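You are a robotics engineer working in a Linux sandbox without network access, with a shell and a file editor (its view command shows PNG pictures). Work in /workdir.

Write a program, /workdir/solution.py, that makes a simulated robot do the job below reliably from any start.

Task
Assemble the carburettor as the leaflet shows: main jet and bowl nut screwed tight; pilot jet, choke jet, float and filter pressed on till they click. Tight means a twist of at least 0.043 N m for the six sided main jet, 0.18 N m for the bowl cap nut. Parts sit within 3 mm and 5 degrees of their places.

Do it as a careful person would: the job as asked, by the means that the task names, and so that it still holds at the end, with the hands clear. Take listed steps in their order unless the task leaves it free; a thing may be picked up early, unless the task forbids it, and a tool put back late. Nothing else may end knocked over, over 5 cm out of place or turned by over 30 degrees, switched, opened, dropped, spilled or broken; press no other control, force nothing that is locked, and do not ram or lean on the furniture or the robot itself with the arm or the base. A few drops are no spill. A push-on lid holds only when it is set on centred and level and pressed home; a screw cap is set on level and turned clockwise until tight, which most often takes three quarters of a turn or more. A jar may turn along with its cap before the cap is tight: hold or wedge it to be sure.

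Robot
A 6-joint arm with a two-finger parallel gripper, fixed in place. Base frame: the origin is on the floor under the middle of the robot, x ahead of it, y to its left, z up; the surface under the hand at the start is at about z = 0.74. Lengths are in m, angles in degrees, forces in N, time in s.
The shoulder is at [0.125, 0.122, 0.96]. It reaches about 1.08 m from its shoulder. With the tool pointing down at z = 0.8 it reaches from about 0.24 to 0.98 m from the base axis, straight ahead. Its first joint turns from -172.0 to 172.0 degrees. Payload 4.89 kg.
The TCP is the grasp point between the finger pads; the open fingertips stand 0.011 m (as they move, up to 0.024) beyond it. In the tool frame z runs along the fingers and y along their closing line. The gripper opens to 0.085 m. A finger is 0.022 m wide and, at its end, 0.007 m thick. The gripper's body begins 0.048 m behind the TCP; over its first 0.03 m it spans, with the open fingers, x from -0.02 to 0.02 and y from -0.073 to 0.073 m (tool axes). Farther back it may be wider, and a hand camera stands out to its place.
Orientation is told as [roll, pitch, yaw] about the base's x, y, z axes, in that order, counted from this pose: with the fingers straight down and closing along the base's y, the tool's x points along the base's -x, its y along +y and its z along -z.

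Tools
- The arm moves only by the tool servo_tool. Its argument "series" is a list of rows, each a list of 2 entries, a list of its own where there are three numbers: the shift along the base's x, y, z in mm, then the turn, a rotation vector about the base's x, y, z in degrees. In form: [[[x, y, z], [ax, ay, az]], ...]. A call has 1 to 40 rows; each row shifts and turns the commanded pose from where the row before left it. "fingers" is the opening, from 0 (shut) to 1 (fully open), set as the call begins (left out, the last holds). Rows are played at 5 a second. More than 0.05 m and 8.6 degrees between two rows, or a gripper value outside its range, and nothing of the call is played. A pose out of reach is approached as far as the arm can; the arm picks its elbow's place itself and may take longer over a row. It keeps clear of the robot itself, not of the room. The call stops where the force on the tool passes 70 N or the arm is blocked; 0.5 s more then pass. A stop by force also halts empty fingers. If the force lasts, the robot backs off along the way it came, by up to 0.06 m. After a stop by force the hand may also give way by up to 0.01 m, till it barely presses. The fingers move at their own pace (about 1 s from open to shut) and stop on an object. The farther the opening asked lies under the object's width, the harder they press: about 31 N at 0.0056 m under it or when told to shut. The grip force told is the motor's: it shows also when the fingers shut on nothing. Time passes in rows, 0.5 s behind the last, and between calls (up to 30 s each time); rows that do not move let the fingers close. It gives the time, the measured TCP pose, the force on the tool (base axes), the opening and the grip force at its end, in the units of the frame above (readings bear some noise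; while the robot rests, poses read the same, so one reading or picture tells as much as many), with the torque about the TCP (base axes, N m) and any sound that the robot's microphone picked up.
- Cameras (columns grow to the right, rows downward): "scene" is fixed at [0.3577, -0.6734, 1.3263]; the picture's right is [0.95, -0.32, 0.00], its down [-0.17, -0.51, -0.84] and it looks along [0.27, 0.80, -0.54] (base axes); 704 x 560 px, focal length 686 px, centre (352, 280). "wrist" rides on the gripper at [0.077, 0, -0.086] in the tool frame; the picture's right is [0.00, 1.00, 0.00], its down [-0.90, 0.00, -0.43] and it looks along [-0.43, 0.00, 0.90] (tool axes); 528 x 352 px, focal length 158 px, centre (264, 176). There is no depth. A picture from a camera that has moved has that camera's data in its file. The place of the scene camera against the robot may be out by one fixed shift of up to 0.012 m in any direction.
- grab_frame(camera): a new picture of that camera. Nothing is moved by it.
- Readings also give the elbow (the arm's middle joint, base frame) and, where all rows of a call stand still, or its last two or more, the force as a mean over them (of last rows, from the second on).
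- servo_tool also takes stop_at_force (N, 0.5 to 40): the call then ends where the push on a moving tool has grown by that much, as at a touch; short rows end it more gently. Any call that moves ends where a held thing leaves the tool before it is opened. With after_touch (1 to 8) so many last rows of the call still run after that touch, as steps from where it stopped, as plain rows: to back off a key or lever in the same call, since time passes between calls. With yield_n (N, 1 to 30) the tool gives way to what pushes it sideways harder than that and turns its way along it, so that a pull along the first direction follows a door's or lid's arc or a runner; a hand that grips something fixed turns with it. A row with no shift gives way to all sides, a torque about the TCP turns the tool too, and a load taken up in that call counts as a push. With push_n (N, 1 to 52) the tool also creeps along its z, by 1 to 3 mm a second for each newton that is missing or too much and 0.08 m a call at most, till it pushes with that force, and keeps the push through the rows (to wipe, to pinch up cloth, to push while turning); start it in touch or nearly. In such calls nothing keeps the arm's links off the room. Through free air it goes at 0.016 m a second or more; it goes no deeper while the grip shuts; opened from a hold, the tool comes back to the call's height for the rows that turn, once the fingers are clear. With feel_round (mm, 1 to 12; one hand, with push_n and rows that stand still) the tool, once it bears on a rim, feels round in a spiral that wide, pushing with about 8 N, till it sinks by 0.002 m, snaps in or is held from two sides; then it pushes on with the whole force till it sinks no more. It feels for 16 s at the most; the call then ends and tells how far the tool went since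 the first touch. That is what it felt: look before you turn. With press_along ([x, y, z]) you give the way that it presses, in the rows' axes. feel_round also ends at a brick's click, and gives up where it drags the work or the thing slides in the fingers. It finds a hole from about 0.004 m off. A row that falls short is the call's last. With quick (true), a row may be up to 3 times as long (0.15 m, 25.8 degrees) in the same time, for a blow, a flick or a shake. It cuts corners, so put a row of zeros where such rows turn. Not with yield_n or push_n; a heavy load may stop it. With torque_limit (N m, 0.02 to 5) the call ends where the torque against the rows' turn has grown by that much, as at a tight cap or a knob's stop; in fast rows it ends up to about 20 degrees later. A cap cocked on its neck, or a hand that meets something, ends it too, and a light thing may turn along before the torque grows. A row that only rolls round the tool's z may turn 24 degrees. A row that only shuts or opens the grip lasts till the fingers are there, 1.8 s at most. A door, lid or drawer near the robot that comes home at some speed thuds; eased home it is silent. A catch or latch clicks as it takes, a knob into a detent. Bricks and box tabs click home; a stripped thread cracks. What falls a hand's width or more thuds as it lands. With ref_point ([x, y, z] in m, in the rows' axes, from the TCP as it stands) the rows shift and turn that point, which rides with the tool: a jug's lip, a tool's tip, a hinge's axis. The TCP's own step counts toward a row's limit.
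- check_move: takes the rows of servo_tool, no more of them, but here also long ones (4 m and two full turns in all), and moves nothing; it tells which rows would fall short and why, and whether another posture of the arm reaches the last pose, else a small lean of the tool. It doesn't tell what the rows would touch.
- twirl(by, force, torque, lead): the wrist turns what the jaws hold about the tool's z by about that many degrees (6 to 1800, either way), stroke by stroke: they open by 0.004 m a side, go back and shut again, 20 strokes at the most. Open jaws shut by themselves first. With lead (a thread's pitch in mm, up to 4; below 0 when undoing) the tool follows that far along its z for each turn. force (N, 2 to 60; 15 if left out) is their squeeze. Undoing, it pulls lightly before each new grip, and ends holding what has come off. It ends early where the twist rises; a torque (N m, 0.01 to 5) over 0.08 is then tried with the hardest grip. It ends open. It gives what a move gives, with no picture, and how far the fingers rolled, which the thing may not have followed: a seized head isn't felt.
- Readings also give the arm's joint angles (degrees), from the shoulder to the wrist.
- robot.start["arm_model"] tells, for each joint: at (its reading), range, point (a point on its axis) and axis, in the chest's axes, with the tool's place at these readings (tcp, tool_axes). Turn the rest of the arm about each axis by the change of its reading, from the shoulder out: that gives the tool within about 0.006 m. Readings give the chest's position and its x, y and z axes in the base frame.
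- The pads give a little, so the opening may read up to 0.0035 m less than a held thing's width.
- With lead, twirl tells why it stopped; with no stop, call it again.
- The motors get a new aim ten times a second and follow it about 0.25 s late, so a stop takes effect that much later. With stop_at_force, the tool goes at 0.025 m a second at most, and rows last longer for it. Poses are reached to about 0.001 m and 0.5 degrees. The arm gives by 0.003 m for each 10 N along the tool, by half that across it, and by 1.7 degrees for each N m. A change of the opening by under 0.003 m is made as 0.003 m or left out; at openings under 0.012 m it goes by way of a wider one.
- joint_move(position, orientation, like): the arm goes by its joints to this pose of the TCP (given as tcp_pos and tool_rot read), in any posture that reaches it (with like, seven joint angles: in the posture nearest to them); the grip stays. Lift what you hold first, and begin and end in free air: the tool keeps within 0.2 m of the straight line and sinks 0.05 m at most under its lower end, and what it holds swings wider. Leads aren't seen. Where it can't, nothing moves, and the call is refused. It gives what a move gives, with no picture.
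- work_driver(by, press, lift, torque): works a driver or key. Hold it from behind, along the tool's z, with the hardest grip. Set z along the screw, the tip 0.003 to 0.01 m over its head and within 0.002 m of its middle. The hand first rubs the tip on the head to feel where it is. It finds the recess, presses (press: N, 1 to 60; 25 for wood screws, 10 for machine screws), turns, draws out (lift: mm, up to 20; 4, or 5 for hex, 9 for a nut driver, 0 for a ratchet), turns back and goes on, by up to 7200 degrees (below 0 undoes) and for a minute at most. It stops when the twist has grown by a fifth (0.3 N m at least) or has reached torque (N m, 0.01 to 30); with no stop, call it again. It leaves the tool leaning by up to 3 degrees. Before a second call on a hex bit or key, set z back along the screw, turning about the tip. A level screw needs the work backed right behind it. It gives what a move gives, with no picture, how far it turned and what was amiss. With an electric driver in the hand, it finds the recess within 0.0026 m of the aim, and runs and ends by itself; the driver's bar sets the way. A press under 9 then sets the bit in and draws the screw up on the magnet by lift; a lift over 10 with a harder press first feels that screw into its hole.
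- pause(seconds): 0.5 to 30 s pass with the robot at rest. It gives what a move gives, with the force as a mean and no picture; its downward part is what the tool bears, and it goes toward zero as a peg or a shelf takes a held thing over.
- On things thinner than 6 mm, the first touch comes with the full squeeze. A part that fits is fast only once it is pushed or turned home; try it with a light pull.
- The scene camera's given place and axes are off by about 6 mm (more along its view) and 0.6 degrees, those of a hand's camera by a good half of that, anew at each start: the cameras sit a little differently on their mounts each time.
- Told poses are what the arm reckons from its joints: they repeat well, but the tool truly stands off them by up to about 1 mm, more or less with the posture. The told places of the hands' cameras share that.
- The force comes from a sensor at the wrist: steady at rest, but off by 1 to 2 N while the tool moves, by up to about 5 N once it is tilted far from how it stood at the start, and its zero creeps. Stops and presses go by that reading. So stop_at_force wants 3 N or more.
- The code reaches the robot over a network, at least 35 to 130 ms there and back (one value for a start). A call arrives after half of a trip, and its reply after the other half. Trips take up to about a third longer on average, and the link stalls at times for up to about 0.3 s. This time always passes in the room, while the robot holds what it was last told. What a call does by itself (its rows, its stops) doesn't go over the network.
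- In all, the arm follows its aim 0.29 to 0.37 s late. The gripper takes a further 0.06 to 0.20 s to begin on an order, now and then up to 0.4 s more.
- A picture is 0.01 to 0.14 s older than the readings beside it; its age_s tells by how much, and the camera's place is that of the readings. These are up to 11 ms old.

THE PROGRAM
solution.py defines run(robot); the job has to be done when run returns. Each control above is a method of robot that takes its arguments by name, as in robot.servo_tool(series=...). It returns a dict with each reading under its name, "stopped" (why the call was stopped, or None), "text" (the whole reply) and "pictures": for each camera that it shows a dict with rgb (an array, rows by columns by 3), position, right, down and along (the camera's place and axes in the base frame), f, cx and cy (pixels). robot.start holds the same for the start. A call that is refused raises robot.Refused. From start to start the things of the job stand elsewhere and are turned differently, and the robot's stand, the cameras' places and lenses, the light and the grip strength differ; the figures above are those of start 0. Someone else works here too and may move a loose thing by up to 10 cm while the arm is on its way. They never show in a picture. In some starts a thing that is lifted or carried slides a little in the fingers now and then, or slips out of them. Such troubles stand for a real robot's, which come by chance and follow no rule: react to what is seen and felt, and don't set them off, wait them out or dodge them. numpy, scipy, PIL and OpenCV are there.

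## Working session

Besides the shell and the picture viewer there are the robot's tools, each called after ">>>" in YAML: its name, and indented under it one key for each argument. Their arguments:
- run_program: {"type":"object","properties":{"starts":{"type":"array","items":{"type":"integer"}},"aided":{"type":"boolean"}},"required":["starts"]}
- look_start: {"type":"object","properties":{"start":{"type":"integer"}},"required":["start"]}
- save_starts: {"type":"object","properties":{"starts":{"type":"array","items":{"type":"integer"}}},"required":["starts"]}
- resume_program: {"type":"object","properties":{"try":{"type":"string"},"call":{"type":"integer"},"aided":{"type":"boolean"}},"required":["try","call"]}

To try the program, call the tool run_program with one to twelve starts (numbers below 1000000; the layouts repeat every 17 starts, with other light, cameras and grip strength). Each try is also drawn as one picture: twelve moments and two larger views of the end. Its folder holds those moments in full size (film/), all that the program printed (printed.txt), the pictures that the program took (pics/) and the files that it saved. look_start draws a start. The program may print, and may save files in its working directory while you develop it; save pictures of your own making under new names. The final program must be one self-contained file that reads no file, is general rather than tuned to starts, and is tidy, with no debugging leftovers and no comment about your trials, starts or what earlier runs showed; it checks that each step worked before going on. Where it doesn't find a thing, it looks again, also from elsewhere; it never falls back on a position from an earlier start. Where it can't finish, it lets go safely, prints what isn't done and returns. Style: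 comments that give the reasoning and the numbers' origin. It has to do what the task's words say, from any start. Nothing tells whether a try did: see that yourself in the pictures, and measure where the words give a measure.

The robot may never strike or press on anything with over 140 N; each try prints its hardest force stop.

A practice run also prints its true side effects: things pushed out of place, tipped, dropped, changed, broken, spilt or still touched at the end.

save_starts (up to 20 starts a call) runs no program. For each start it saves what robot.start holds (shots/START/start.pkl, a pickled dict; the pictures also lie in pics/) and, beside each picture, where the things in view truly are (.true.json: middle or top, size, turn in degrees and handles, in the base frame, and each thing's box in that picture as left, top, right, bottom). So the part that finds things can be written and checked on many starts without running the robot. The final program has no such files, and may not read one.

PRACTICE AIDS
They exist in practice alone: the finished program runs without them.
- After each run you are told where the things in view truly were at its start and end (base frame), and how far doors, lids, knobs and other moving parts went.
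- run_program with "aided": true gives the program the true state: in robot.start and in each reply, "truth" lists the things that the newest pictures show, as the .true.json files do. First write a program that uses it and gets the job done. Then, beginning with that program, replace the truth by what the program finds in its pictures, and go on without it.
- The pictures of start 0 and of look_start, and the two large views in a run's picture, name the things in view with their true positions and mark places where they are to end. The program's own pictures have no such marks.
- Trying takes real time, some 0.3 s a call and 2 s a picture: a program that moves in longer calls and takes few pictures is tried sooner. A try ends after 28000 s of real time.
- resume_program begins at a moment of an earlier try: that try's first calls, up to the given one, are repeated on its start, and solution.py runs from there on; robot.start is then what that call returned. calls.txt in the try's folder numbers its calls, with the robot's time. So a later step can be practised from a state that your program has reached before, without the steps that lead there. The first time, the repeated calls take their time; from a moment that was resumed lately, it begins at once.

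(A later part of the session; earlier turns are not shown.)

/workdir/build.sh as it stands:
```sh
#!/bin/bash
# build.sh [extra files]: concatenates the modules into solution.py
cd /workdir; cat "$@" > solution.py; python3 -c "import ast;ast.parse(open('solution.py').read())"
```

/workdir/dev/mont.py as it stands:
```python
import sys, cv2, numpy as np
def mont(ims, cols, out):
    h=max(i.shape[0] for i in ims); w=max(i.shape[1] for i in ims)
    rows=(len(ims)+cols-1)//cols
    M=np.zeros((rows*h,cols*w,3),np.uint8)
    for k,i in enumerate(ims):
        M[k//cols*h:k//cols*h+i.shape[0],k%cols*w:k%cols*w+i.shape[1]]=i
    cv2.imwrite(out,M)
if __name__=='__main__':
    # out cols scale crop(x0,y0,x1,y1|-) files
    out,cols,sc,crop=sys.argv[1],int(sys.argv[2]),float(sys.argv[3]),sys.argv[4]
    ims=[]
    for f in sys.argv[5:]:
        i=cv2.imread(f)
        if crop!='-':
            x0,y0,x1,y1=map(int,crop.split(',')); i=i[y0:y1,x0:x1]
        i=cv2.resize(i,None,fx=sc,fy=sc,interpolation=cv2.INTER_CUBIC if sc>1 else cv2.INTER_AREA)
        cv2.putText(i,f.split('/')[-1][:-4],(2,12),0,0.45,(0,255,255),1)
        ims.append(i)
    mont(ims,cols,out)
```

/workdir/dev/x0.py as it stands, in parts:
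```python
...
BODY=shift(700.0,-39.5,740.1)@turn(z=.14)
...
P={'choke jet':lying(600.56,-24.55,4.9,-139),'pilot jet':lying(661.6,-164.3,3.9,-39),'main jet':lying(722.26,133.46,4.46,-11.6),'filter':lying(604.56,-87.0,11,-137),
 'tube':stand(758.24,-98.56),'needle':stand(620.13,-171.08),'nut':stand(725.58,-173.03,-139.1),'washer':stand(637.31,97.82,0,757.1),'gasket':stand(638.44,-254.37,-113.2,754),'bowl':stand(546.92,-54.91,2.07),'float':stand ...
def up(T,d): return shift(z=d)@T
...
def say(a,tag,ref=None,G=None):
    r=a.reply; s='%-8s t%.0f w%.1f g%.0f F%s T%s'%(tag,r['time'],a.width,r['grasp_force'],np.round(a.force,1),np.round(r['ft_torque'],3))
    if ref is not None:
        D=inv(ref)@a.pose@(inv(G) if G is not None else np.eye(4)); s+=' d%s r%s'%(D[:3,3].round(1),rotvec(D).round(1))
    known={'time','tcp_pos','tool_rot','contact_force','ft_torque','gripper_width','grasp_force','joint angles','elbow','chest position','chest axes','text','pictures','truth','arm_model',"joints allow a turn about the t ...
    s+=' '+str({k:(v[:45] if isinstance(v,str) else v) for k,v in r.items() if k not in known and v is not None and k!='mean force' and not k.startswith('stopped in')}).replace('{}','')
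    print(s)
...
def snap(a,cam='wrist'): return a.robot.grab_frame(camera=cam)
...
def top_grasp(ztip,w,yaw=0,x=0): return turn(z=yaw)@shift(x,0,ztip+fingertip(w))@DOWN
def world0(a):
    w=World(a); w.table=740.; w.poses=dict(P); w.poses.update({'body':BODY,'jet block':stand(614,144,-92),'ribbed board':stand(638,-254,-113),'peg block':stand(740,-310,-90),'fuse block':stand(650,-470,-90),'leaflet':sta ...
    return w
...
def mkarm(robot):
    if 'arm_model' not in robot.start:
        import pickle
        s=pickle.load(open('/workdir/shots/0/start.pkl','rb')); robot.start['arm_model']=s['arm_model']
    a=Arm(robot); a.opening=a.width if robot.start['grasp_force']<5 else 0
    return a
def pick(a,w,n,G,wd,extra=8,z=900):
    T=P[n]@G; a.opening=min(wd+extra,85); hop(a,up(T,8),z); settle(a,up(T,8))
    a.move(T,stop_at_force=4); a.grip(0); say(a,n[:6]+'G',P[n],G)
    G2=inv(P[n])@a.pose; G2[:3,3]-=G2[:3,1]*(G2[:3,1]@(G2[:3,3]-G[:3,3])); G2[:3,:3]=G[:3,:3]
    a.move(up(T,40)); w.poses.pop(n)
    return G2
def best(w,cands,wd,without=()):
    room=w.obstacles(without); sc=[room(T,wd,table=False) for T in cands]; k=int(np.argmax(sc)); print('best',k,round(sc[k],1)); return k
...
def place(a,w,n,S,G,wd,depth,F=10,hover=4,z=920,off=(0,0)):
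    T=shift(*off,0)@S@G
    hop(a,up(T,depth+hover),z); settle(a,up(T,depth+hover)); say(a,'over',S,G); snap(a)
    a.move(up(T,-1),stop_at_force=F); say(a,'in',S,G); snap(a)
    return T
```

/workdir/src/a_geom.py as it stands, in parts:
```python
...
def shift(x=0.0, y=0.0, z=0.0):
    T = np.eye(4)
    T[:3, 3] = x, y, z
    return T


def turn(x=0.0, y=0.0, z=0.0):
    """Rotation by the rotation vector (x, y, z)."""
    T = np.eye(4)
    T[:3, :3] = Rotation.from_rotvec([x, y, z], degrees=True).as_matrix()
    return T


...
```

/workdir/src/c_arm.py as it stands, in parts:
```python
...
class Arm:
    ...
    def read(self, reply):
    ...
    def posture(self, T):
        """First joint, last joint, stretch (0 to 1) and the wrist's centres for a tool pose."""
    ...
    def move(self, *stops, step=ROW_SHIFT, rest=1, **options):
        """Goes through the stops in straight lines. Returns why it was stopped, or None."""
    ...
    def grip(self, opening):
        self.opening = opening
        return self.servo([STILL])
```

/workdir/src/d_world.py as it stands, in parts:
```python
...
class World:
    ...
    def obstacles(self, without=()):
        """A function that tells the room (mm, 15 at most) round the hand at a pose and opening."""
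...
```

View /workdir/v/a.png

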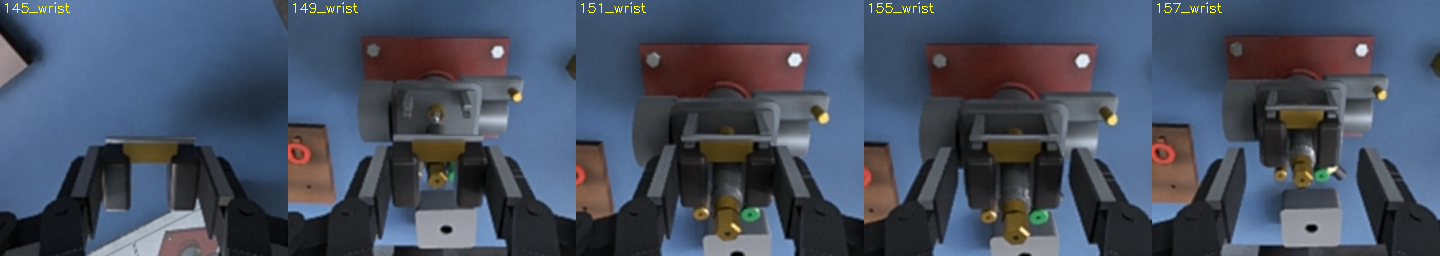

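>>> resume_program:
  try: "015_start0"
  call: 123

```text
start 0: the program ran to its end; ended at 413 s after 43 calls; force stops 0; side effects: none; picture: runs/016_start0/film.png
truly, at the start (base frame, m): float needle middle [0.62, -0.171, 0.748], turned 69.0 degrees; emulsion tube middle [0.758, -0.099, 0.756], turned -44.0 degrees; bowl gasket middle [0.638, -0.254, 0.755], turned -113.0 degrees; drilled float bowl middle [0.547, -0.055, 0.756], turned 2.0 degrees; fibre washer middle [0.637, 0.098, 0.758], turned -92.0 degrees; pilot jet middle [0.654, -0.159, 0.744], turned -40.0 degrees; choke jet middle [0.608, -0.018, 0.745], turned -142.0 degrees; six sided main jet middle [0.716, 0.134, 0.744], turned -11.0 degrees; twin float middle [0.74, 0.241, 0.749], turned 53.0 degrees; bowl cap nut middle [0.725, -0.173, 0.751], turned -139.0 degrees; fuel filter middle [0.623, -0.069, 0.751], turned -137.0 degrees; ribbed board middle [0.638, -0.254, 0.747], turned -113.0 degrees; jet block middle [0.614, 0.144, 0.748], turned -92.0 degrees; peg block middle [0.74, -0.31, 0.748], turned -90.0 degrees
truly, at the end (base frame, m): emulsion tube middle [0.7, -0.039, 0.849], turned 85.0 degrees; bowl gasket middle [0.651, -0.228, 0.748], turned -114.0 degrees; drilled float bowl middle [0.7, -0.04, 0.836], turned -90.0 degrees; fibre washer middle [0.7, -0.039, 0.853], turned -93.0 degrees; six sided main jet middle [0.7, -0.04, 0.867], turned -110.0 degrees; bowl cap nut middle [0.725, -0.173, 0.751], turned -139.0 degrees; fuel filter middle [0.623, -0.069, 0.751], turned -137.0 degrees; carburettor leaflet middle [0.904, 0.051, 0.873], turned -91.0 degrees; jet block middle [0.614, 0.144, 0.748], turned -92.0 degrees; ribbed board middle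 [0.639, -0.253, 0.747], turned -113.0 degrees; peg block middle [0.74, -0.31, 0.748], turned -90.0 degrees; fifteen amp fuse middle [0.707, -0.44, 0.759], turned -90.0 degrees; ten amp fuse middle [0.653, -0.44, 0.759], turned -90.0 degrees
[(-13, -16, np.float64(-0.4), np.float64(4.1)), (167, 164, np.float64(-0.4), np.float64(4.1))]
best 0 -0.4
gasketG  t360 w0.0 g9 F[-2.  -2.5 10.8] T[-0.03  0.05  0.  ] d[-0.4  0.7  8.3] r[ 0.1 -0.1 -0.2] {'stopped': 'stopped in row 1: the held thing left the too'}
SHORT [[-1.1 -0.1 -4.8]
 [ 0.2  0.1  0.2]] time: 360.9
tcp_pos: [0.6395, -0.2543, 0.816]
tool_rot: [-0.1, -0.2, -23.4]
contact_force: [0.2, -0.6, -0.6]
ft_torque: [0.08, 0.04, -0.02]
gripper_width: 0.0
grasp_force: 25.1
joint angles: [-35.9, 32.2, 0.0, 99.8, 132.1, 90.1, -12.5]
elbow: [0.2469, -0.1272, 1.3199]
joints allow a turn about the t
over     t367 w0.0 g25 F[ 0.1 -1.1 -0.1] T[ 0.15  0.02 -0.01] d[-0.5 -0.5 59.3] r[-0.   0.1  0.4] 
in       t368 w0.0 g21 F[ 0.  -0.5  0.4] T[ 0.09 -0.01  0.01] d[-0.6 -0.6 51.7] r[-0.   0.1  0.4] {'stopped': 'stopped in row 1: the force on the tool chang'}
open     t370 w67.9 g0 F[ 0.2 -0.7 -0.6] T[0.09 0.05 0.  ] 
[(-114, -16, np.float64(14.5), np.float64(10.2)), (66, 164, np.float64(14.5), np.float64(10.2))]
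best 0 15.0
bowlG    t382 w58.1 g31 F[-0.7 -1.  -0.8] T[ 0.14 -0.1   0.  ] d[ 0.4 -0.1  0.3] r[-0.1  0.1  0. ] 
over     t389 w58.1 g30 F[ 0.1 -0.9 -1.2] T[0.12 0.03 0.01] d[-0.4  0.1 59. ] r[-0.   0.1  0.1] 
in       t392 w58.1 g30 F[ 0.2 -0.7 -0.7] T[0.1  0.04 0.01] d[-0.1 -0.3 -0.8] r[-0.   0.1  0.1] 
open     t394 w66.3 g0 F[ 0.1 -0.6 -0.1] T[0.08 0.02 0.  ] 
[(-4, -16, np.float64(5.8), np.float64(-1.0)), (-94, -106, np.float64(-0.2), np.float64(-1.0)), (176, 164, -99.0, np.float64(-1.0)), (86, 74, np.float64(-0.2), np.float64(-1.0))]
best 0 5.8
washerG  t402 w24.2 g30 F[ 0.1 -0.9 -0.3] T[0.11 0.03 0.01] d[-0.4  0.1  0. ] r[-0.1 -0.1  0.2] 
over     t407 w24.2 g30 F[ 0.  -0.7 -0.8] T[0.1  0.   0.01] d[-0.3  0.3 25.6] r[-0.1 -0.1  0.1] 
in       t409 w24.2 g30 F[-0.5 -0.2  0. ] T[ 0.04 -0.06  0.02] d[-0.1  0.4  0.1] r[-0.1 -0.1  0.1] {'stopped': 'stopped in row 2: the force on the tool chang'}
open     t411 w31.6 g0 F[-0.6 -0.3 -0.1] T[ 0.04 -0.06  0.02]
```

```bash
cd /workdir && python3 dev/mont.py v/a.png 4 1.1 115,70,415,300 $(ls runs/016_start0/pics/*wrist.png | tail -n 12); sed -n 1,10p runs/016_start0/calls.txt; grep -n . runs/016_start0/calls.txt | tail -44 | head -10
```

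```text
1 7.5 s servo_tool
2 8.9 s servo_tool
3 10.1 s servo_tool
4 11.4 s servo_tool
5 12.6 s servo_tool
6 19.2 s servo_tool
7 20.5 s servo_tool
8 21.8 s servo_tool
9 23.0 s servo_tool
10 40.8 s servo_tool
123:123 349.6 s grab_frame
124:124 355.7 s servo_tool
125:125 357.0 s servo_tool
126:126 358.2 s servo_tool
127:127 359.8 s servo_tool
128:128 360.9 s servo_tool
129:129 361.0 s grab_frame
130:130 364.1 s servo_tool
131:131 365.4 s servo_tool
132:132 366.8 s servo_tool
```

View /workdir/v/a.png

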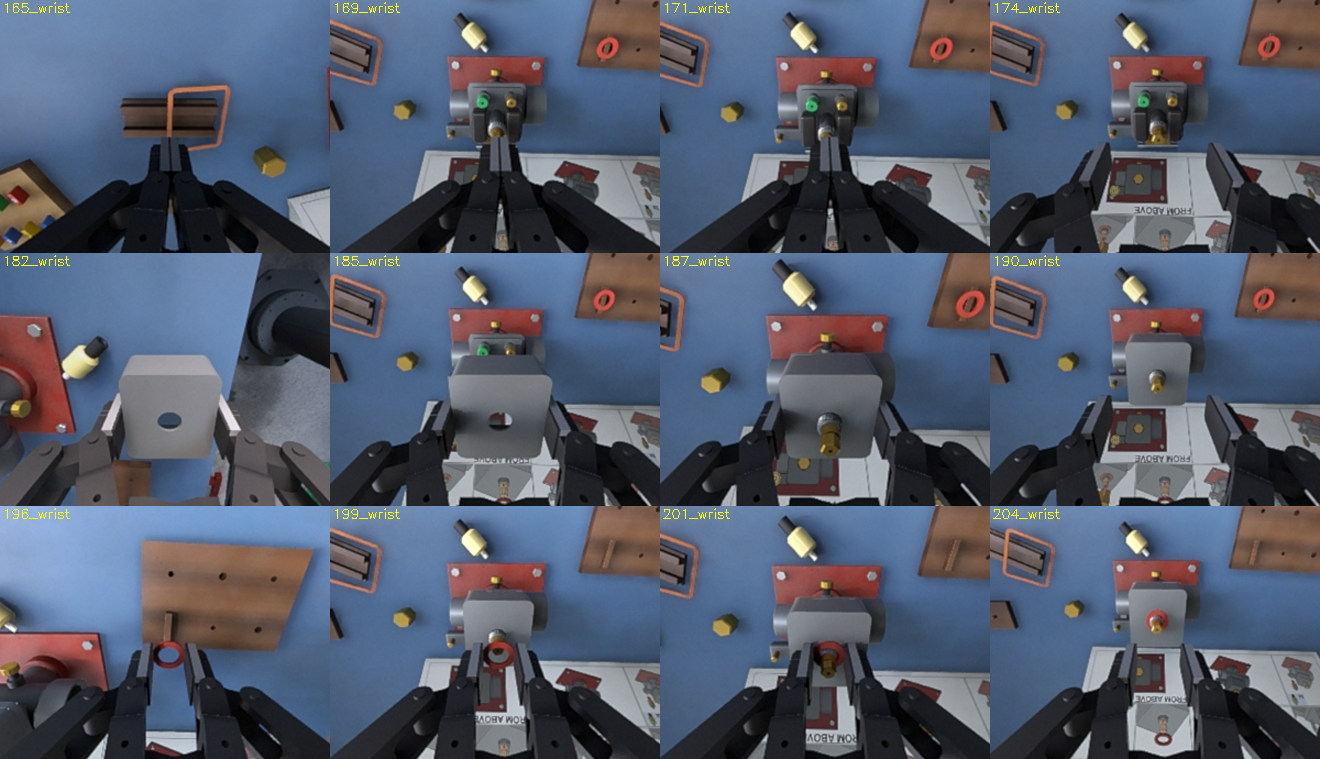

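```bash
cd /workdir
cat > dev/x1.py <<'E'
def run(robot):
    a=mkarm(robot); w=world0(a)
    w.poses['pilot jet']=BODY@shift(-21,13,84.7); w.poses['choke jet']=BODY@shift(-21,-13,84.8); w.poses['tube']=BODY@shift(0,0,92.6); w.poses['main jet']=BODY@shift(0,0,120); w.poses['needle']=BODY@shift(16,0,84)
    w.poses['float']=BODY@shift(24.5-17.6,0,88.2)@turn(z=-90)
    for n,S,c,wd,dep in (('gasket',shift(0,0,80)@turn(z=-90),[top_grasp(-3,68,y) for y in (0,180)],68,55),('bowl',shift(0,0,81.5)@turn(z=-90),[top_grasp(12,58,y) for y in (90,270)],58,55),
                   ('washer',shift(0,0,112.5),[top_grasp(-0.7,24,y) for y in (0,)],24,22),('nut',shift(0,0,114.5),[top_grasp(6,22,y) for y in range(0,360,60)],22,20)):
        S=BODY@S; room=w.obstacles([n])
        G=pick(a,w,n,c[best(w,[P[n]@g for g in c],wd+10,[n])],wd,10); snap(a)
        if abs(a.posture(S@G)[1])>120: S=S@turn(z=180)
        T=place(a,w,n,S,G,wd,dep,F=6,z=950)
        if n=='nut': break
        a.grip(wd+8); say(a,'open'); a.move(up(T,60)); snap(a); w.poses[n]=S
    for i in range(2):
        r=a.read(robot.twirl(by=1080,force=25,torque=0.25,lead=1.0)); say(a,'twirl',S,G); snap(a)
        if r['stopped']: break
E
./build.sh src/[a-d]_*.py dev/x0.py dev/x1.py
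```

```text
(no output)
```

>>> resume_program:
  try: "015_start0"
  call: 123

```text
start 0: the program ran to its end; ended at 436 s after 57 calls; force stops 0; side effects: bowl gasket broken; main jet is still touched; picture: runs/017_start0/film.png
truly, at the start (base frame, m): float needle middle [0.62, -0.171, 0.748], turned 69.0 degrees; emulsion tube middle [0.758, -0.099, 0.756], turned -44.0 degrees; bowl gasket middle [0.638, -0.254, 0.755], turned -113.0 degrees; drilled float bowl middle [0.547, -0.055, 0.756], turned 2.0 degrees; fibre washer middle [0.637, 0.098, 0.758], turned -92.0 degrees; pilot jet middle [0.654, -0.159, 0.744], turned -40.0 degrees; choke jet middle [0.608, -0.018, 0.745], turned -142.0 degrees; six sided main jet middle [0.716, 0.134, 0.744], turned -11.0 degrees; twin float middle [0.74, 0.241, 0.749], turned 53.0 degrees; bowl cap nut middle [0.725, -0.173, 0.751], turned -139.0 degrees; fuel filter middle [0.623, -0.069, 0.751], turned -137.0 degrees; ribbed board middle [0.638, -0.254, 0.747], turned -113.0 degrees; jet block middle [0.614, 0.144, 0.748], turned -92.0 degrees; peg block middle [0.74, -0.31, 0.748], turned -90.0 degrees
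truly, at the end (base frame, m): emulsion tube middle [0.7, -0.039, 0.849], turned 85.0 degrees; bowl gasket middle [0.7, -0.04, 0.821], turned -90.0 degrees; drilled float bowl middle [0.7, -0.04, 0.837], turned -90.0 degrees; fibre washer middle [0.644, 0.082, 0.751], turned 68.0 degrees; six sided main jet middle [0.7, -0.04, 0.867], turned -110.0 degrees; bowl cap nut middle [0.716, -0.162, 0.751], turned -143.0 degrees; fuel filter middle [0.623, -0.069, 0.751], turned -137.0 degrees; carburettor leaflet middle [0.904, 0.051, 0.873], turned -91.0 degrees; jet block middle [0.614, 0.144, 0.748], turned -92.0 degrees; ribbed board middle [0.638, -0.254, 0.747], turned -113.0 degrees; peg block middle [0.74, -0.31, 0.748], turned -90.0 degrees
best 0 15.0
gasketG  t359 w67.9 g30 F[-0.2 -0.5  0.1] T[ 0.07 -0.03  0.01] d[-0.6 -0.3  0.2] r[-0.  -0.4 -0.2] 
over     t365 w67.9 g31 F[ 0.3 -0.5  0. ] T[0.06 0.06 0.01] d[ 0.4  0.1 58.6] r[ 0.2 -0.1  0.3] 
in       t369 w67.9 g31 F[-0.1 -0.8  0.7] T[ 0.09 -0.02  0.  ] d[ 0.2 -0.3  1. ] r[-0.2  0.  -0.1] {'stopped': 'stopped in row 3: the force on the tool chang'}
open     t370 w76.8 g0 F[-0.2 -0.7 -0.1] T[0.1  0.   0.01] 
best 0 15.0
bowlG    t384 w58.1 g31 F[ 0.3 -0.6 -0.2] T[0.09 0.06 0.01] d[-0.2 -0.2 -0.3] r[ 0.2 -0.1 -0.2] 
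over     t390 w58.1 g31 F[ 0.2 -1.1 -0.9] T[0.16 0.05 0.01] d[ 0.4 -0.4 58.6] r[ 0.1 -0.1 -0.2] 
in       t393 w58.1 g30 F[ 0.3 -1.1 -0.2] T[0.15 0.   0.02] d[ 0.3 -0.4 -0.2] r[ 0.1 -0.1  0.2] 
open     t395 w66.3 g0 F[ 0.3 -1.2 -0.5] T[0.16 0.05 0.01] 
best 0 6.1
washerG  t402 w24.2 g31 F[ 0.4 -1.1 -0.1] T[0.13 0.06 0.02] d[-0.4 -0.   0.4] r[-0.3  0.2  0.3] 
over     t409 w0.0 g23 F[ 0.  -0.3 -0.5] T[0.04 0.02 0.  ] d[-0.4 -0.5 26.7] r[-0.2  0.2  0.3] 
in       t410 w0.0 g21 F[ 0.4 -0.4  1.2] T[0.06 0.01 0.02] d[-0.6 -0.2 20.8] r[-0.2  0.2  0.3] {'stopped': 'stopped in row 1: the force on the tool chang'}
open     t412 w32.0 g0 F[ 0.  -0.5 -0.3] T[0.06 0.02 0.01] 
best 0 15.0
nutG     t424 w21.8 g31 F[ 0.2 -0.8 -0.1] T[0.09 0.03 0.01] d[-0.2  0.3  0. ] r[-0.  -0.2 -0.2] 
over     t432 w0.0 g25 F[ 0.1 -1.  -0.2] T[0.14 0.03 0.01] d[ 0.4 -0.1 23.7] r[-0.2 -0.1 -0. ] 
in       t434 w0.0 g25 F[-0.3 -1.   0.7] T[ 0.13 -0.07  0.01] d[ 0.4  0.3 12.3] r[ 0.4  0.2 -0. ] {'stopped': 'stopped in row 1: the force on the tool chang'}
twirl    t436 w0.0 g25 F[-0.4 -1.   0.1] T[ 0.14 -0.06  0.01] d[ 0.4  0.3 12.3] r[ 0.4  0.2 -0. ] {'stopped': 'the jaws are shut, and hold nothing', 'fingers rolled': 0.0, 'strokes': 0}
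```

```bash
cd /workdir && python3 dev/mont.py v/a.png 4 1.1 115,70,415,300 $(ls runs/017_start0/pics/*wrist.png | tail -n 16); tail -58 runs/017_start0/calls.txt | awk '{printf "%s:%s:%s ",$1,$2,substr($4,1,2)}'
```

```text
123:349.6:gr 124:353.4:se 125:354.7:se 126:356.1:se 127:357.3:se 128:359.3:se 129:360.4:se 130:360.5:gr 131:363.8:se 132:365.1:se 133:365.2:gr 134:368.6:se 135:368.7:gr 136:370.0:se 137:371.3:se 138:371.4:gr 139:378.0:se 140:379.3:se 141:380.6:se 142:382.0:se 143:383.9:se 144:385.0:se 145:385.1:gr 146:389.7:se 147:389.8:gr 148:393.1:se 149:393.2:gr 150:394.7:se 151:396.0:se 152:396.1:gr 153:399.4:se 154:400.7:se 155:402.0:se 156:403.1:se 157:403.2:gr 158:406.2:se 159:407.7:se 160:409.0:se 161:409.1:gr 162:410.4:se 163:410.5:gr 164:411.8:se 165:412.9:se 166:413.1:gr 167:418.5:se 168:419.8:se 169:421.1:se 170:422.4:se 171:423.9:se 172:425.1:se 173:425.2:gr 174:430.9:se 175:432.2:se 176:432.3:gr 177:433.8:se 178:434.0:gr 179:436.2:tw 180:436.3:gr 
```

View /workdir/v/a.png

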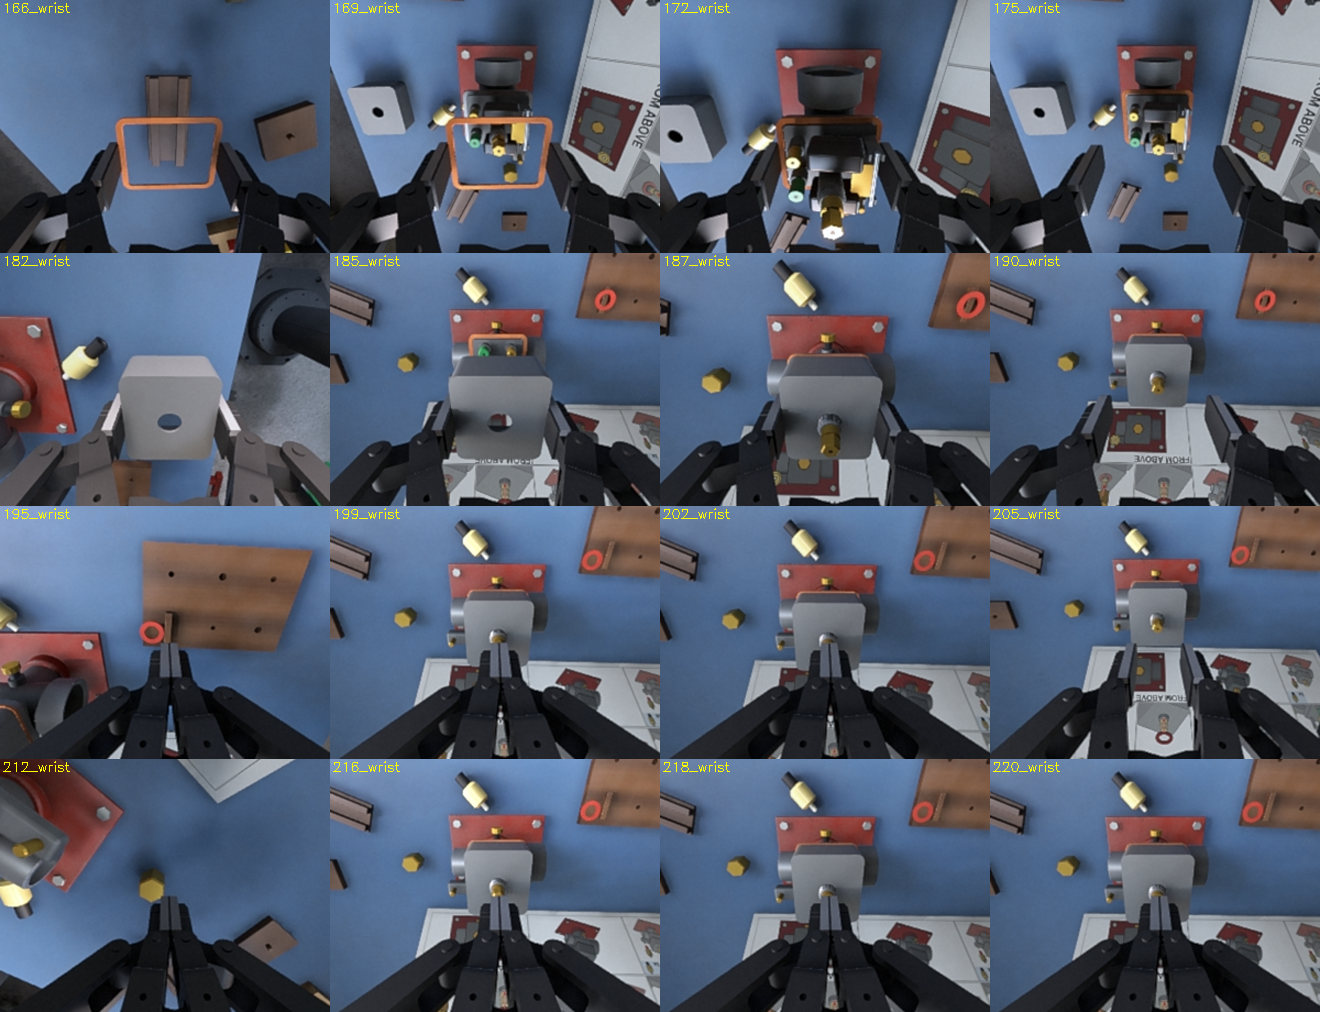

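```bash
cd /workdir
cat > solution.py <<'E'
def run(robot):
    print(robot.pause(seconds=0.5)['text'][:300])
E
```

```text
(no output)
```

>>> resume_program:
  try: "017_start0"
  call: 130

```text
start 0: the program ran to its end; ended at 362 s after 1 calls; force stops 0; side effects: bowl gasket broken; bowl gasket is still touched; picture: runs/018_start0/film.png
truly, at the start (base frame, m): float needle middle [0.62, -0.171, 0.748], turned 69.0 degrees; emulsion tube middle [0.758, -0.099, 0.756], turned -44.0 degrees; bowl gasket middle [0.638, -0.254, 0.755], turned -113.0 degrees; drilled float bowl middle [0.547, -0.055, 0.756], turned 2.0 degrees; fibre washer middle [0.637, 0.098, 0.758], turned -92.0 degrees; pilot jet middle [0.654, -0.159, 0.744], turned -40.0 degrees; choke jet middle [0.608, -0.018, 0.745], turned -142.0 degrees; six sided main jet middle [0.716, 0.134, 0.744], turned -11.0 degrees; twin float middle [0.74, 0.241, 0.749], turned 53.0 degrees; bowl cap nut middle [0.725, -0.173, 0.751], turned -139.0 degrees; fuel filter middle [0.623, -0.069, 0.751], turned -137.0 degrees; ribbed board middle [0.638, -0.254, 0.747], turned -113.0 degrees; jet block middle [0.614, 0.144, 0.748], turned -92.0 degrees; peg block middle [0.74, -0.31, 0.748], turned -90.0 degrees
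truly, at the end (base frame, m): emulsion tube middle [0.7, -0.039, 0.849], turned 85.0 degrees; bowl gasket middle [0.638, -0.254, 0.795], turned -113.0 degrees; drilled float bowl middle [0.547, -0.055, 0.756], turned 2.0 degrees; pilot jet middle [0.679, -0.027, 0.835], turned 179.0 degrees; choke jet middle [0.679, -0.053, 0.835], turned -9.0 degrees; six sided main jet middle [0.7, -0.04, 0.867], turned -110.0 degrees; twin float middle [0.707, -0.04, 0.839], turned -89.0 degrees; bowl cap nut middle [0.725, -0.173, 0.751], turned -139.0 degrees; fuel filter middle [0.623, -0.069, 0.751], turned -137.0 degrees; ribbed board middle [0.638, -0.254, 0.747], turned -113.0 degrees; peg block middle [0.74, -0.31, 0.748], turned -90.0 degrees; ten amp fuse middle [0.653, -0.44, 0.759], turned -90.0 degrees; slotted block middle [0.68, -0.485, 0.748], turned -90.0 degrees; fifteen amp fuse middle [0.707, -0.5, 0.759], turned -90.0 degrees; five amp fuse middle [0.707, -0.53, 0.759], turned -90.0 degrees; carburettor leaflet middle [0.904, 0.051, 0.873], turned -91.0 degrees
time: 361.6
tcp_pos: [0.6387, -0.2538, 0.8084]
tool_rot: [0.0, -0.4, -113.4]
contact_force: [0.1, -0.7, -0.2]
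mean force: [0.01, -0.67, -0.1]
ft_torque: [0.1, 0.02, -0.01]
gripper_width: 0.0679
grasp_force: 30.2
joint angles: [-35.8, 32.8, 0.0, 100.1, 133.0, 90.4, 77.7]
elbow: [0.2508, -0.129, 1.316
```

```bash
cd /workdir && cat > dev/x1.py <<'E'
def run(robot):
    a=mkarm(robot); a.opening=78
    for x in (69.5,69,68.5,68.2,68,67.8,67.6):
        a.grip(75); a.grip(x); r=a.reply; r2=a.read(robot.pause(seconds=0.5)); print(x,r['gripper_width'],r['grasp_force'],r2['gripper_width'],r2['grasp_force'],r['contact_force'],r.get('heard'))
    a.move(up(a.aim,20)); say(a,'lift')
E
./build.sh src/[a-d]_*.py dev/x0.py dev/x1.py
```

```text
(no output)
```

>>> resume_program:
  try: "017_start0"
  call: 127

```text
start 0: the program ran to its end; ended at 383 s after 22 calls; force stops 0; side effects: none; picture: runs/019_start0/film.png
truly, at the start (base frame, m): float needle middle [0.62, -0.171, 0.748], turned 69.0 degrees; emulsion tube middle [0.758, -0.099, 0.756], turned -44.0 degrees; bowl gasket middle [0.638, -0.254, 0.755], turned -113.0 degrees; drilled float bowl middle [0.547, -0.055, 0.756], turned 2.0 degrees; fibre washer middle [0.637, 0.098, 0.758], turned -92.0 degrees; pilot jet middle [0.654, -0.159, 0.744], turned -40.0 degrees; choke jet middle [0.608, -0.018, 0.745], turned -142.0 degrees; six sided main jet middle [0.716, 0.134, 0.744], turned -11.0 degrees; twin float middle [0.74, 0.241, 0.749], turned 53.0 degrees; bowl cap nut middle [0.725, -0.173, 0.751], turned -139.0 degrees; fuel filter middle [0.623, -0.069, 0.751], turned -137.0 degrees; ribbed board middle [0.638, -0.254, 0.747], turned -113.0 degrees; jet block middle [0.614, 0.144, 0.748], turned -92.0 degrees; peg block middle [0.74, -0.31, 0.748], turned -90.0 degrees
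truly, at the end (base frame, m): bowl gasket middle [0.638, -0.254, 0.755], turned -113.0 degrees; drilled float bowl middle [0.547, -0.055, 0.756], turned 2.0 degrees; pilot jet middle [0.679, -0.027, 0.835], turned 179.0 degrees; choke jet middle [0.679, -0.053, 0.835], turned -9.0 degrees; twin float middle [0.707, -0.04, 0.839], turned -89.0 degrees; bowl cap nut middle [0.725, -0.173, 0.751], turned -139.0 degrees; fuel filter middle [0.623, -0.069, 0.751], turned -137.0 degrees; ribbed board middle [0.638, -0.254, 0.747], turned -113.0 degrees; peg block middle [0.74, -0.31, 0.748], turned -90.0 degrees; fifteen amp fuse middle [0.707, -0.44, 0.759], turned -90.0 degrees; twenty amp fuse middle [0.707, -0.47, 0.759], turned -90.0 degrees; slotted block middle [0.68, -0.485, 0.748], turned -90.0 degrees; fifteen amp fuse middle [0.707, -0.5, 0.759], turned -90.0 degrees; five amp fuse middle [0.707, -0.53, 0.759], turned -90.0 degrees; carburettor leaflet middle [0.904, 0.051, 0.873], turned -91.0 degrees
69.5 0.0698 0.1 0.0698 0.0 [-0.3, -0.4, 0.1] None
69 0.0686 0.0 0.0686 0.1 [-0.3, -0.7, 0.2] None
68.5 0.0686 0.0 0.0686 0.1 [-0.2, -0.2, 0.3] None
68.2 0.0686 0.1 0.0686 0.2 [-0.4, -0.5, 0.1] None
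68 0.0679 0.0 0.0679 0.3 [-0.3, -0.8, 0.0] None
67.8 0.0679 0.1 0.0679 0.1 [-0.2, -0.6, 0.0] None
67.6 0.0679 0.0 0.0679 0.2 [-0.4, -0.5, -0.1] None
lift     t383 w67.9 g0 F[ 0.  -1.  -0.8] T[0.13 0.02 0.01]
```

```bash
cd /workdir && cat > dev/x1.py <<'E'
def run(robot):
    a=mkarm(robot); a.opening=78
    for x in np.arange(67.5,64,-0.2):
        a.grip(75); a.grip(x); r=a.reply; r2=a.read(robot.pause(seconds=0.5)); print(round(x,1),r['gripper_width'],r['grasp_force'],r2['gripper_width'],r2['grasp_force'],r['contact_force'],r.get('heard'))
        if r2['grasp_force']>2: break
    a.move(up(a.aim,20)); say(a,'lift')
E
./build.sh src/[a-d]_*.py dev/x0.py dev/x1.py
```

```text
(no output)
```

>>> resume_program:
  try: "017_start0"
  call: 127

```text
start 0: the program ran to its end; ended at 369 s after 10 calls; force stops 0; side effects: bowl gasket is still touched; picture: runs/020_start0/film.png
truly, at the start (base frame, m): float needle middle [0.62, -0.171, 0.748], turned 69.0 degrees; emulsion tube middle [0.758, -0.099, 0.756], turned -44.0 degrees; bowl gasket middle [0.638, -0.254, 0.755], turned -113.0 degrees; drilled float bowl middle [0.547, -0.055, 0.756], turned 2.0 degrees; fibre washer middle [0.637, 0.098, 0.758], turned -92.0 degrees; pilot jet middle [0.654, -0.159, 0.744], turned -40.0 degrees; choke jet middle [0.608, -0.018, 0.745], turned -142.0 degrees; six sided main jet middle [0.716, 0.134, 0.744], turned -11.0 degrees; twin float middle [0.74, 0.241, 0.749], turned 53.0 degrees; bowl cap nut middle [0.725, -0.173, 0.751], turned -139.0 degrees; fuel filter middle [0.623, -0.069, 0.751], turned -137.0 degrees; ribbed board middle [0.638, -0.254, 0.747], turned -113.0 degrees; jet block middle [0.614, 0.144, 0.748], turned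 -92.0 degrees; peg block middle [0.74, -0.31, 0.748], turned -90.0 degrees
truly, at the end (base frame, m): bowl gasket middle [0.638, -0.254, 0.774], turned -113.0 degrees; drilled float bowl middle [0.547, -0.055, 0.756], turned 2.0 degrees; pilot jet middle [0.679, -0.027, 0.835], turned 179.0 degrees; choke jet middle [0.679, -0.053, 0.835], turned -9.0 degrees; twin float middle [0.707, -0.04, 0.839], turned -89.0 degrees; bowl cap nut middle [0.725, -0.173, 0.751], turned -139.0 degrees; fuel filter middle [0.623, -0.069, 0.751], turned -137.0 degrees; ribbed board middle [0.638, -0.254, 0.747], turned -113.0 degrees; peg block middle [0.74, -0.31, 0.748], turned -90.0 degrees; fifteen amp fuse middle [0.707, -0.44, 0.759], turned -90.0 degrees; twenty amp fuse middle [0.707, -0.47, 0.759], turned -90.0 degrees; slotted block middle [0.68, -0.485, 0.748], turned -90.0 degrees; fifteen amp fuse middle [0.707, -0.5, 0.759], turned -90.0 degrees; five amp fuse middle [0.707, -0.53, 0.759], turned -90.0 degrees; carburettor leaflet middle [0.904, 0.051, 0.873], turned -91.0 degrees
67.5 0.0679 0.4 0.0679 0.1 [-0.3, -0.4, 0.1] None
67.3 0.0679 0.0 0.0679 0.1 [-0.3, -0.7, 0.2] None
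67.1 0.0679 2.4 0.0679 2.7 [-0.2, -0.2, 0.3] None
lift     t369 w67.9 g2 F[ 0.2 -0.9 -0.8] T[ 0.12  0.04 -0.01]
```

```bash
cd /workdir && cat > dev/x1.py <<'E'
def run(robot):
    a=mkarm(robot); a.opening=78
    for x in (66.8,66.4,66,65.5):
        a.grip(75); a.grip(x); r=a.reply; r2=a.read(robot.pause(seconds=0.5)); print(round(x,1),r['gripper_width'],r['grasp_force'],r2['gripper_width'],r2['grasp_force'],r['contact_force'],r.get('heard'))
    a.move(up(a.aim,20)); say(a,'lift')
E
./build.sh src/[a-d]_*.py dev/x0.py dev/x1.py
```

```text
(no output)
```

>>> resume_program:
  try: "017_start0"
  call: 127

```text
start 0: the program ran to its end; ended at 374 s after 13 calls; force stops 0; side effects: bowl gasket broken; bowl gasket is still touched; picture: runs/021_start0/film.png
truly, at the start (base frame, m): float needle middle [0.62, -0.171, 0.748], turned 69.0 degrees; emulsion tube middle [0.758, -0.099, 0.756], turned -44.0 degrees; bowl gasket middle [0.638, -0.254, 0.755], turned -113.0 degrees; drilled float bowl middle [0.547, -0.055, 0.756], turned 2.0 degrees; fibre washer middle [0.637, 0.098, 0.758], turned -92.0 degrees; pilot jet middle [0.654, -0.159, 0.744], turned -40.0 degrees; choke jet middle [0.608, -0.018, 0.745], turned -142.0 degrees; six sided main jet middle [0.716, 0.134, 0.744], turned -11.0 degrees; twin float middle [0.74, 0.241, 0.749], turned 53.0 degrees; bowl cap nut middle [0.725, -0.173, 0.751], turned -139.0 degrees; fuel filter middle [0.623, -0.069, 0.751], turned -137.0 degrees; ribbed board middle [0.638, -0.254, 0.747], turned -113.0 degrees; jet block middle [0.614, 0.144, 0.748], turned -92.0 degrees; peg block middle [0.74, -0.31, 0.748], turned -90.0 degrees
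truly, at the end (base frame, m): bowl gasket middle [0.638, -0.254, 0.774], turned -113.0 degrees; drilled float bowl middle [0.547, -0.055, 0.756], turned 2.0 degrees; pilot jet middle [0.679, -0.027, 0.835], turned 179.0 degrees; choke jet middle [0.679, -0.053, 0.835], turned -9.0 degrees; twin float middle [0.707, -0.04, 0.839], turned -89.0 degrees; bowl cap nut middle [0.725, -0.173, 0.751], turned -139.0 degrees; fuel filter middle [0.623, -0.069, 0.751], turned -137.0 degrees; ribbed board middle [0.638, -0.254, 0.747], turned -113.0 degrees; peg block middle [0.74, -0.31, 0.748], turned -90.0 degrees; fifteen amp fuse middle [0.707, -0.44, 0.759], turned -90.0 degrees; twenty amp fuse middle [0.707, -0.47, 0.759], turned -90.0 degrees; slotted block middle [0.68, -0.485, 0.748], turned -90.0 degrees; fifteen amp fuse middle [0.707, -0.5, 0.759], turned -90.0 degrees; five amp fuse middle [0.707, -0.53, 0.759], turned -90.0 degrees; carburettor leaflet middle [0.904, 0.051, 0.873], turned -91.0 degrees
66.8 0.0679 2.0 0.0679 2.5 [-0.4, -0.4, 0.2] None
66.4 0.0679 6.2 0.0679 6.4 [-0.4, -0.5, 0.1] None
66 0.0679 8.0 0.0679 8.3 [-0.4, -0.3, 0.3] None
65.5 0.0679 9.2 0.0679 9.4 [-0.1, -0.5, 0.2] None
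lift     t374 w67.9 g9 F[ 0.2 -0.8 -0.4] T[0.11 0.05 0.  ]
```

```bash
cd /workdir && sed -i 's/for x in (66.8,66.4,66,65.5)/for x in (66.4,66.4,66.4)/' dev/x1.py && ./build.sh src/[a-d]_*.py dev/x0.py dev/x1.py
```

```text
(no output)
```

>>> resume_program:
  try: "017_start0"
  call: 127

```text
start 0: the program ran to its end; ended at 370 s after 10 calls; force stops 0; side effects: bowl gasket is still touched; picture: runs/022_start0/film.png
truly, at the start (base frame, m): float needle middle [0.62, -0.171, 0.748], turned 69.0 degrees; emulsion tube middle [0.758, -0.099, 0.756], turned -44.0 degrees; bowl gasket middle [0.638, -0.254, 0.755], turned -113.0 degrees; drilled float bowl middle [0.547, -0.055, 0.756], turned 2.0 degrees; fibre washer middle [0.637, 0.098, 0.758], turned -92.0 degrees; pilot jet middle [0.654, -0.159, 0.744], turned -40.0 degrees; choke jet middle [0.608, -0.018, 0.745], turned -142.0 degrees; six sided main jet middle [0.716, 0.134, 0.744], turned -11.0 degrees; twin float middle [0.74, 0.241, 0.749], turned 53.0 degrees; bowl cap nut middle [0.725, -0.173, 0.751], turned -139.0 degrees; fuel filter middle [0.623, -0.069, 0.751], turned -137.0 degrees; ribbed board middle [0.638, -0.254, 0.747], turned -113.0 degrees; jet block middle [0.614, 0.144, 0.748], turned -92.0 degrees; peg block middle [0.74, -0.31, 0.748], turned -90.0 degrees
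truly, at the end (base frame, m): bowl gasket middle [0.638, -0.254, 0.775], turned -113.0 degrees; drilled float bowl middle [0.547, -0.055, 0.756], turned 2.0 degrees; pilot jet middle [0.679, -0.027, 0.835], turned 179.0 degrees; choke jet middle [0.679, -0.053, 0.835], turned -9.0 degrees; twin float middle [0.707, -0.04, 0.839], turned -89.0 degrees; bowl cap nut middle [0.725, -0.173, 0.751], turned -139.0 degrees; fuel filter middle [0.623, -0.069, 0.751], turned -137.0 degrees; ribbed board middle [0.638, -0.254, 0.747], turned -113.0 degrees; peg block middle [0.74, -0.31, 0.748], turned -90.0 degrees; fifteen amp fuse middle [0.707, -0.44, 0.759], turned -90.0 degrees; twenty amp fuse middle [0.707, -0.47, 0.759], turned -90.0 degrees; slotted block middle [0.68, -0.485, 0.748], turned -90.0 degrees; fifteen amp fuse middle [0.707, -0.5, 0.759], turned -90.0 degrees; five amp fuse middle [0.707, -0.53, 0.759], turned -90.0 degrees; carburettor leaflet middle [0.904, 0.051, 0.873], turned -91.0 degrees
66.4 0.0679 5.7 0.0679 6.2 [-0.4, -0.5, 0.3] None
66.4 0.0679 3.6 0.0679 3.8 [-0.3, -0.5, 0.0] None
66.4 0.0679 6.1 0.0679 6.4 [-0.2, -0.6, 0.3] None
lift     t370 w67.9 g6 F[-0.1 -0.2 -0.4] T[ 0.04  0.   -0.01]
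```

```bash
cd /workdir
tail -1 runs/022_start0/calls.txt; cat > dev/x1.py <<'E'
def run(robot):
    a=mkarm(robot); w=world0(a); a.opening=66.4
    w.poses['pilot jet']=BODY@shift(-21,13,84.7); w.poses['choke jet']=BODY@shift(-21,-13,84.8); w.poses['tube']=BODY@shift(0,0,92.6); w.poses['main jet']=BODY@shift(0,0,120); w.poses['needle']=BODY@shift(16,0,84)
    w.poses['float']=BODY@shift(24.5-17.6,0,88.2)@turn(z=-90)
    for n,S,c,wd,dep in (('gasket',shift(0,0,80)@turn(z=-90),[top_grasp(-3,68,y) for y in (0,180)],68,55),('bowl',shift(0,0,81.5)@turn(z=-90),[top_grasp(12,58,y) for y in (90,270)],58,55),
                   ('washer',shift(0,0,112.5),[top_grasp(-0.7,24,y) for y in (0,)],24,22),('nut',shift(0,0,114.5),[top_grasp(6,22,y) for y in range(0,360,60)],22,20)):
        S=BODY@S; room=w.obstacles([n])
        if n=='gasket': G=c[0]
        else: G=pick(a,w,n,c[best(w,[P[n]@g for g in c],wd+10,[n])],wd,10); snap(a)
        if a.width<3: print('lost',n); return
        if abs(a.posture(S@G)[1])>120: S=S@turn(z=180)
        T=place(a,w,n,S,G,wd,dep,F=6 if n!='gasket' else 3,z=950)
        if n=='nut': break
        a.grip(wd+8); say(a,'open'); a.move(up(T,60)); snap(a); w.poses[n]=S
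    for i in range(2):
        r=a.read(robot.twirl(by=1080,force=25,torque=0.25,lead=1.0)); say(a,'twirl',S,G); snap(a)
        if r['stopped']: break
E
./build.sh src/[a-d]_*.py dev/x0.py dev/x1.py
```

```text
137 370.4 s servo_tool
```

>>> resume_program:
  try: "022_start0"
  call: 137

```text
start 0: the program ran to its end; ended at 416 s after 29 calls; force stops 0; side effects: bowl washer is still touched; picture: runs/023_start0/film.png
truly, at the start (base frame, m): float needle middle [0.62, -0.171, 0.748], turned 69.0 degrees; emulsion tube middle [0.758, -0.099, 0.756], turned -44.0 degrees; bowl gasket middle [0.638, -0.254, 0.755], turned -113.0 degrees; drilled float bowl middle [0.547, -0.055, 0.756], turned 2.0 degrees; fibre washer middle [0.637, 0.098, 0.758], turned -92.0 degrees; pilot jet middle [0.654, -0.159, 0.744], turned -40.0 degrees; choke jet middle [0.608, -0.018, 0.745], turned -142.0 degrees; six sided main jet middle [0.716, 0.134, 0.744], turned -11.0 degrees; twin float middle [0.74, 0.241, 0.749], turned 53.0 degrees; bowl cap nut middle [0.725, -0.173, 0.751], turned -139.0 degrees; fuel filter middle [0.623, -0.069, 0.751], turned -137.0 degrees; ribbed board middle [0.638, -0.254, 0.747], turned -113.0 degrees; jet block middle [0.614, 0.144, 0.748], turned -92.0 degrees; peg block middle [0.74, -0.31, 0.748], turned -90.0 degrees
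truly, at the end (base frame, m): emulsion tube middle [0.7, -0.039, 0.849], turned 85.0 degrees; bowl gasket middle [0.7, -0.04, 0.821], turned -90.0 degrees; drilled float bowl middle [0.7, -0.039, 0.837], turned -90.0 degrees; fibre washer middle [0.637, 0.097, 0.788], turned -111.0 degrees; six sided main jet middle [0.7, -0.04, 0.867], turned -110.0 degrees; bowl cap nut middle [0.725, -0.173, 0.751], turned -139.0 degrees; fuel filter middle [0.623, -0.069, 0.751], turned -137.0 degrees; jet block middle [0.614, 0.152, 0.748], turned -88.0 degrees; carburettor leaflet middle [0.904, 0.051, 0.873], turned -91.0 degrees; ribbed board middle [0.638, -0.254, 0.747], turned -113.0 degrees; peg block middle [0.74, -0.31, 0.748], turned -90.0 degrees
over     t375 w67.9 g6 F[ 0.5 -0.5 -0.7] T[0.07 0.08 0.  ] d[-0.2  0.2 59. ] r[ 0.  -0.1  0.1] 
in       t379 w67.9 g6 F[ 0.  -0.7 -0.2] T[0.08 0.01 0.02] d[-0.6  0.1 -0.1] r[ 0.  -0.1  0.1] {'stopped': 'stopped in row 3: the force on the tool chang'}
open     t380 w76.4 g0 F[ 0.1 -0.6 -0.5] T[0.07 0.03 0.02] 
best 0 15.0
bowlG    t394 w58.1 g30 F[ 0.2 -1.  -0.2] T[ 0.13 -0.01  0.01] d[-0.1 -0.4  0.9] r[0.1 0.  0.3] 
over     t400 w58.1 g30 F[ 0.1 -0.8 -1.2] T[0.11 0.03 0.01] d[ 0.4 -0.2 59.3] r[-0.1 -0.   0.5] 
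in       t403 w58.1 g30 F[-0.1 -0.7  0.5] T[ 0.06 -0.04  0.03] d[-0.   0.6 -0.3] r[-0.  -0.1 -0. ] 
open     t405 w66.3 g0 F[ 0.2 -0.7  0. ] T[0.1  0.05 0.02] 
best 0 6.1
washerG  t415 w5.5 g30 F[ 0.8 -0.8  8. ] T[-0.02 -0.04  0.04] d[1.  0.1 3.8] r[-0.3 -0.3  0.2] 
lost washer
```

```bash
cd /workdir && python3 dev/mont.py v/a.png 2 2.2 115,70,415,300 $(ls runs/023_start0/pics/*wrist.png | tail -n 2); tail -9 runs/023_start0/calls.txt; ls runs/023_start0/film
```

```text
158 406.2 s servo_tool
159 406.4 s grab_frame
160 409.6 s servo_tool
161 410.9 s servo_tool
162 412.2 s servo_tool
163 413.5 s servo_tool
164 415.0 s servo_tool
165 416.1 s servo_tool
166 416.2 s grab_frame
00_350s.png
01_350s.png
02_368s.png
03_368s.png
04_368s.png
05_388s.png
06_388s.png
07_410s.png
08_410s.png
09_410s.png
10_416s.png
11_416s.png
```

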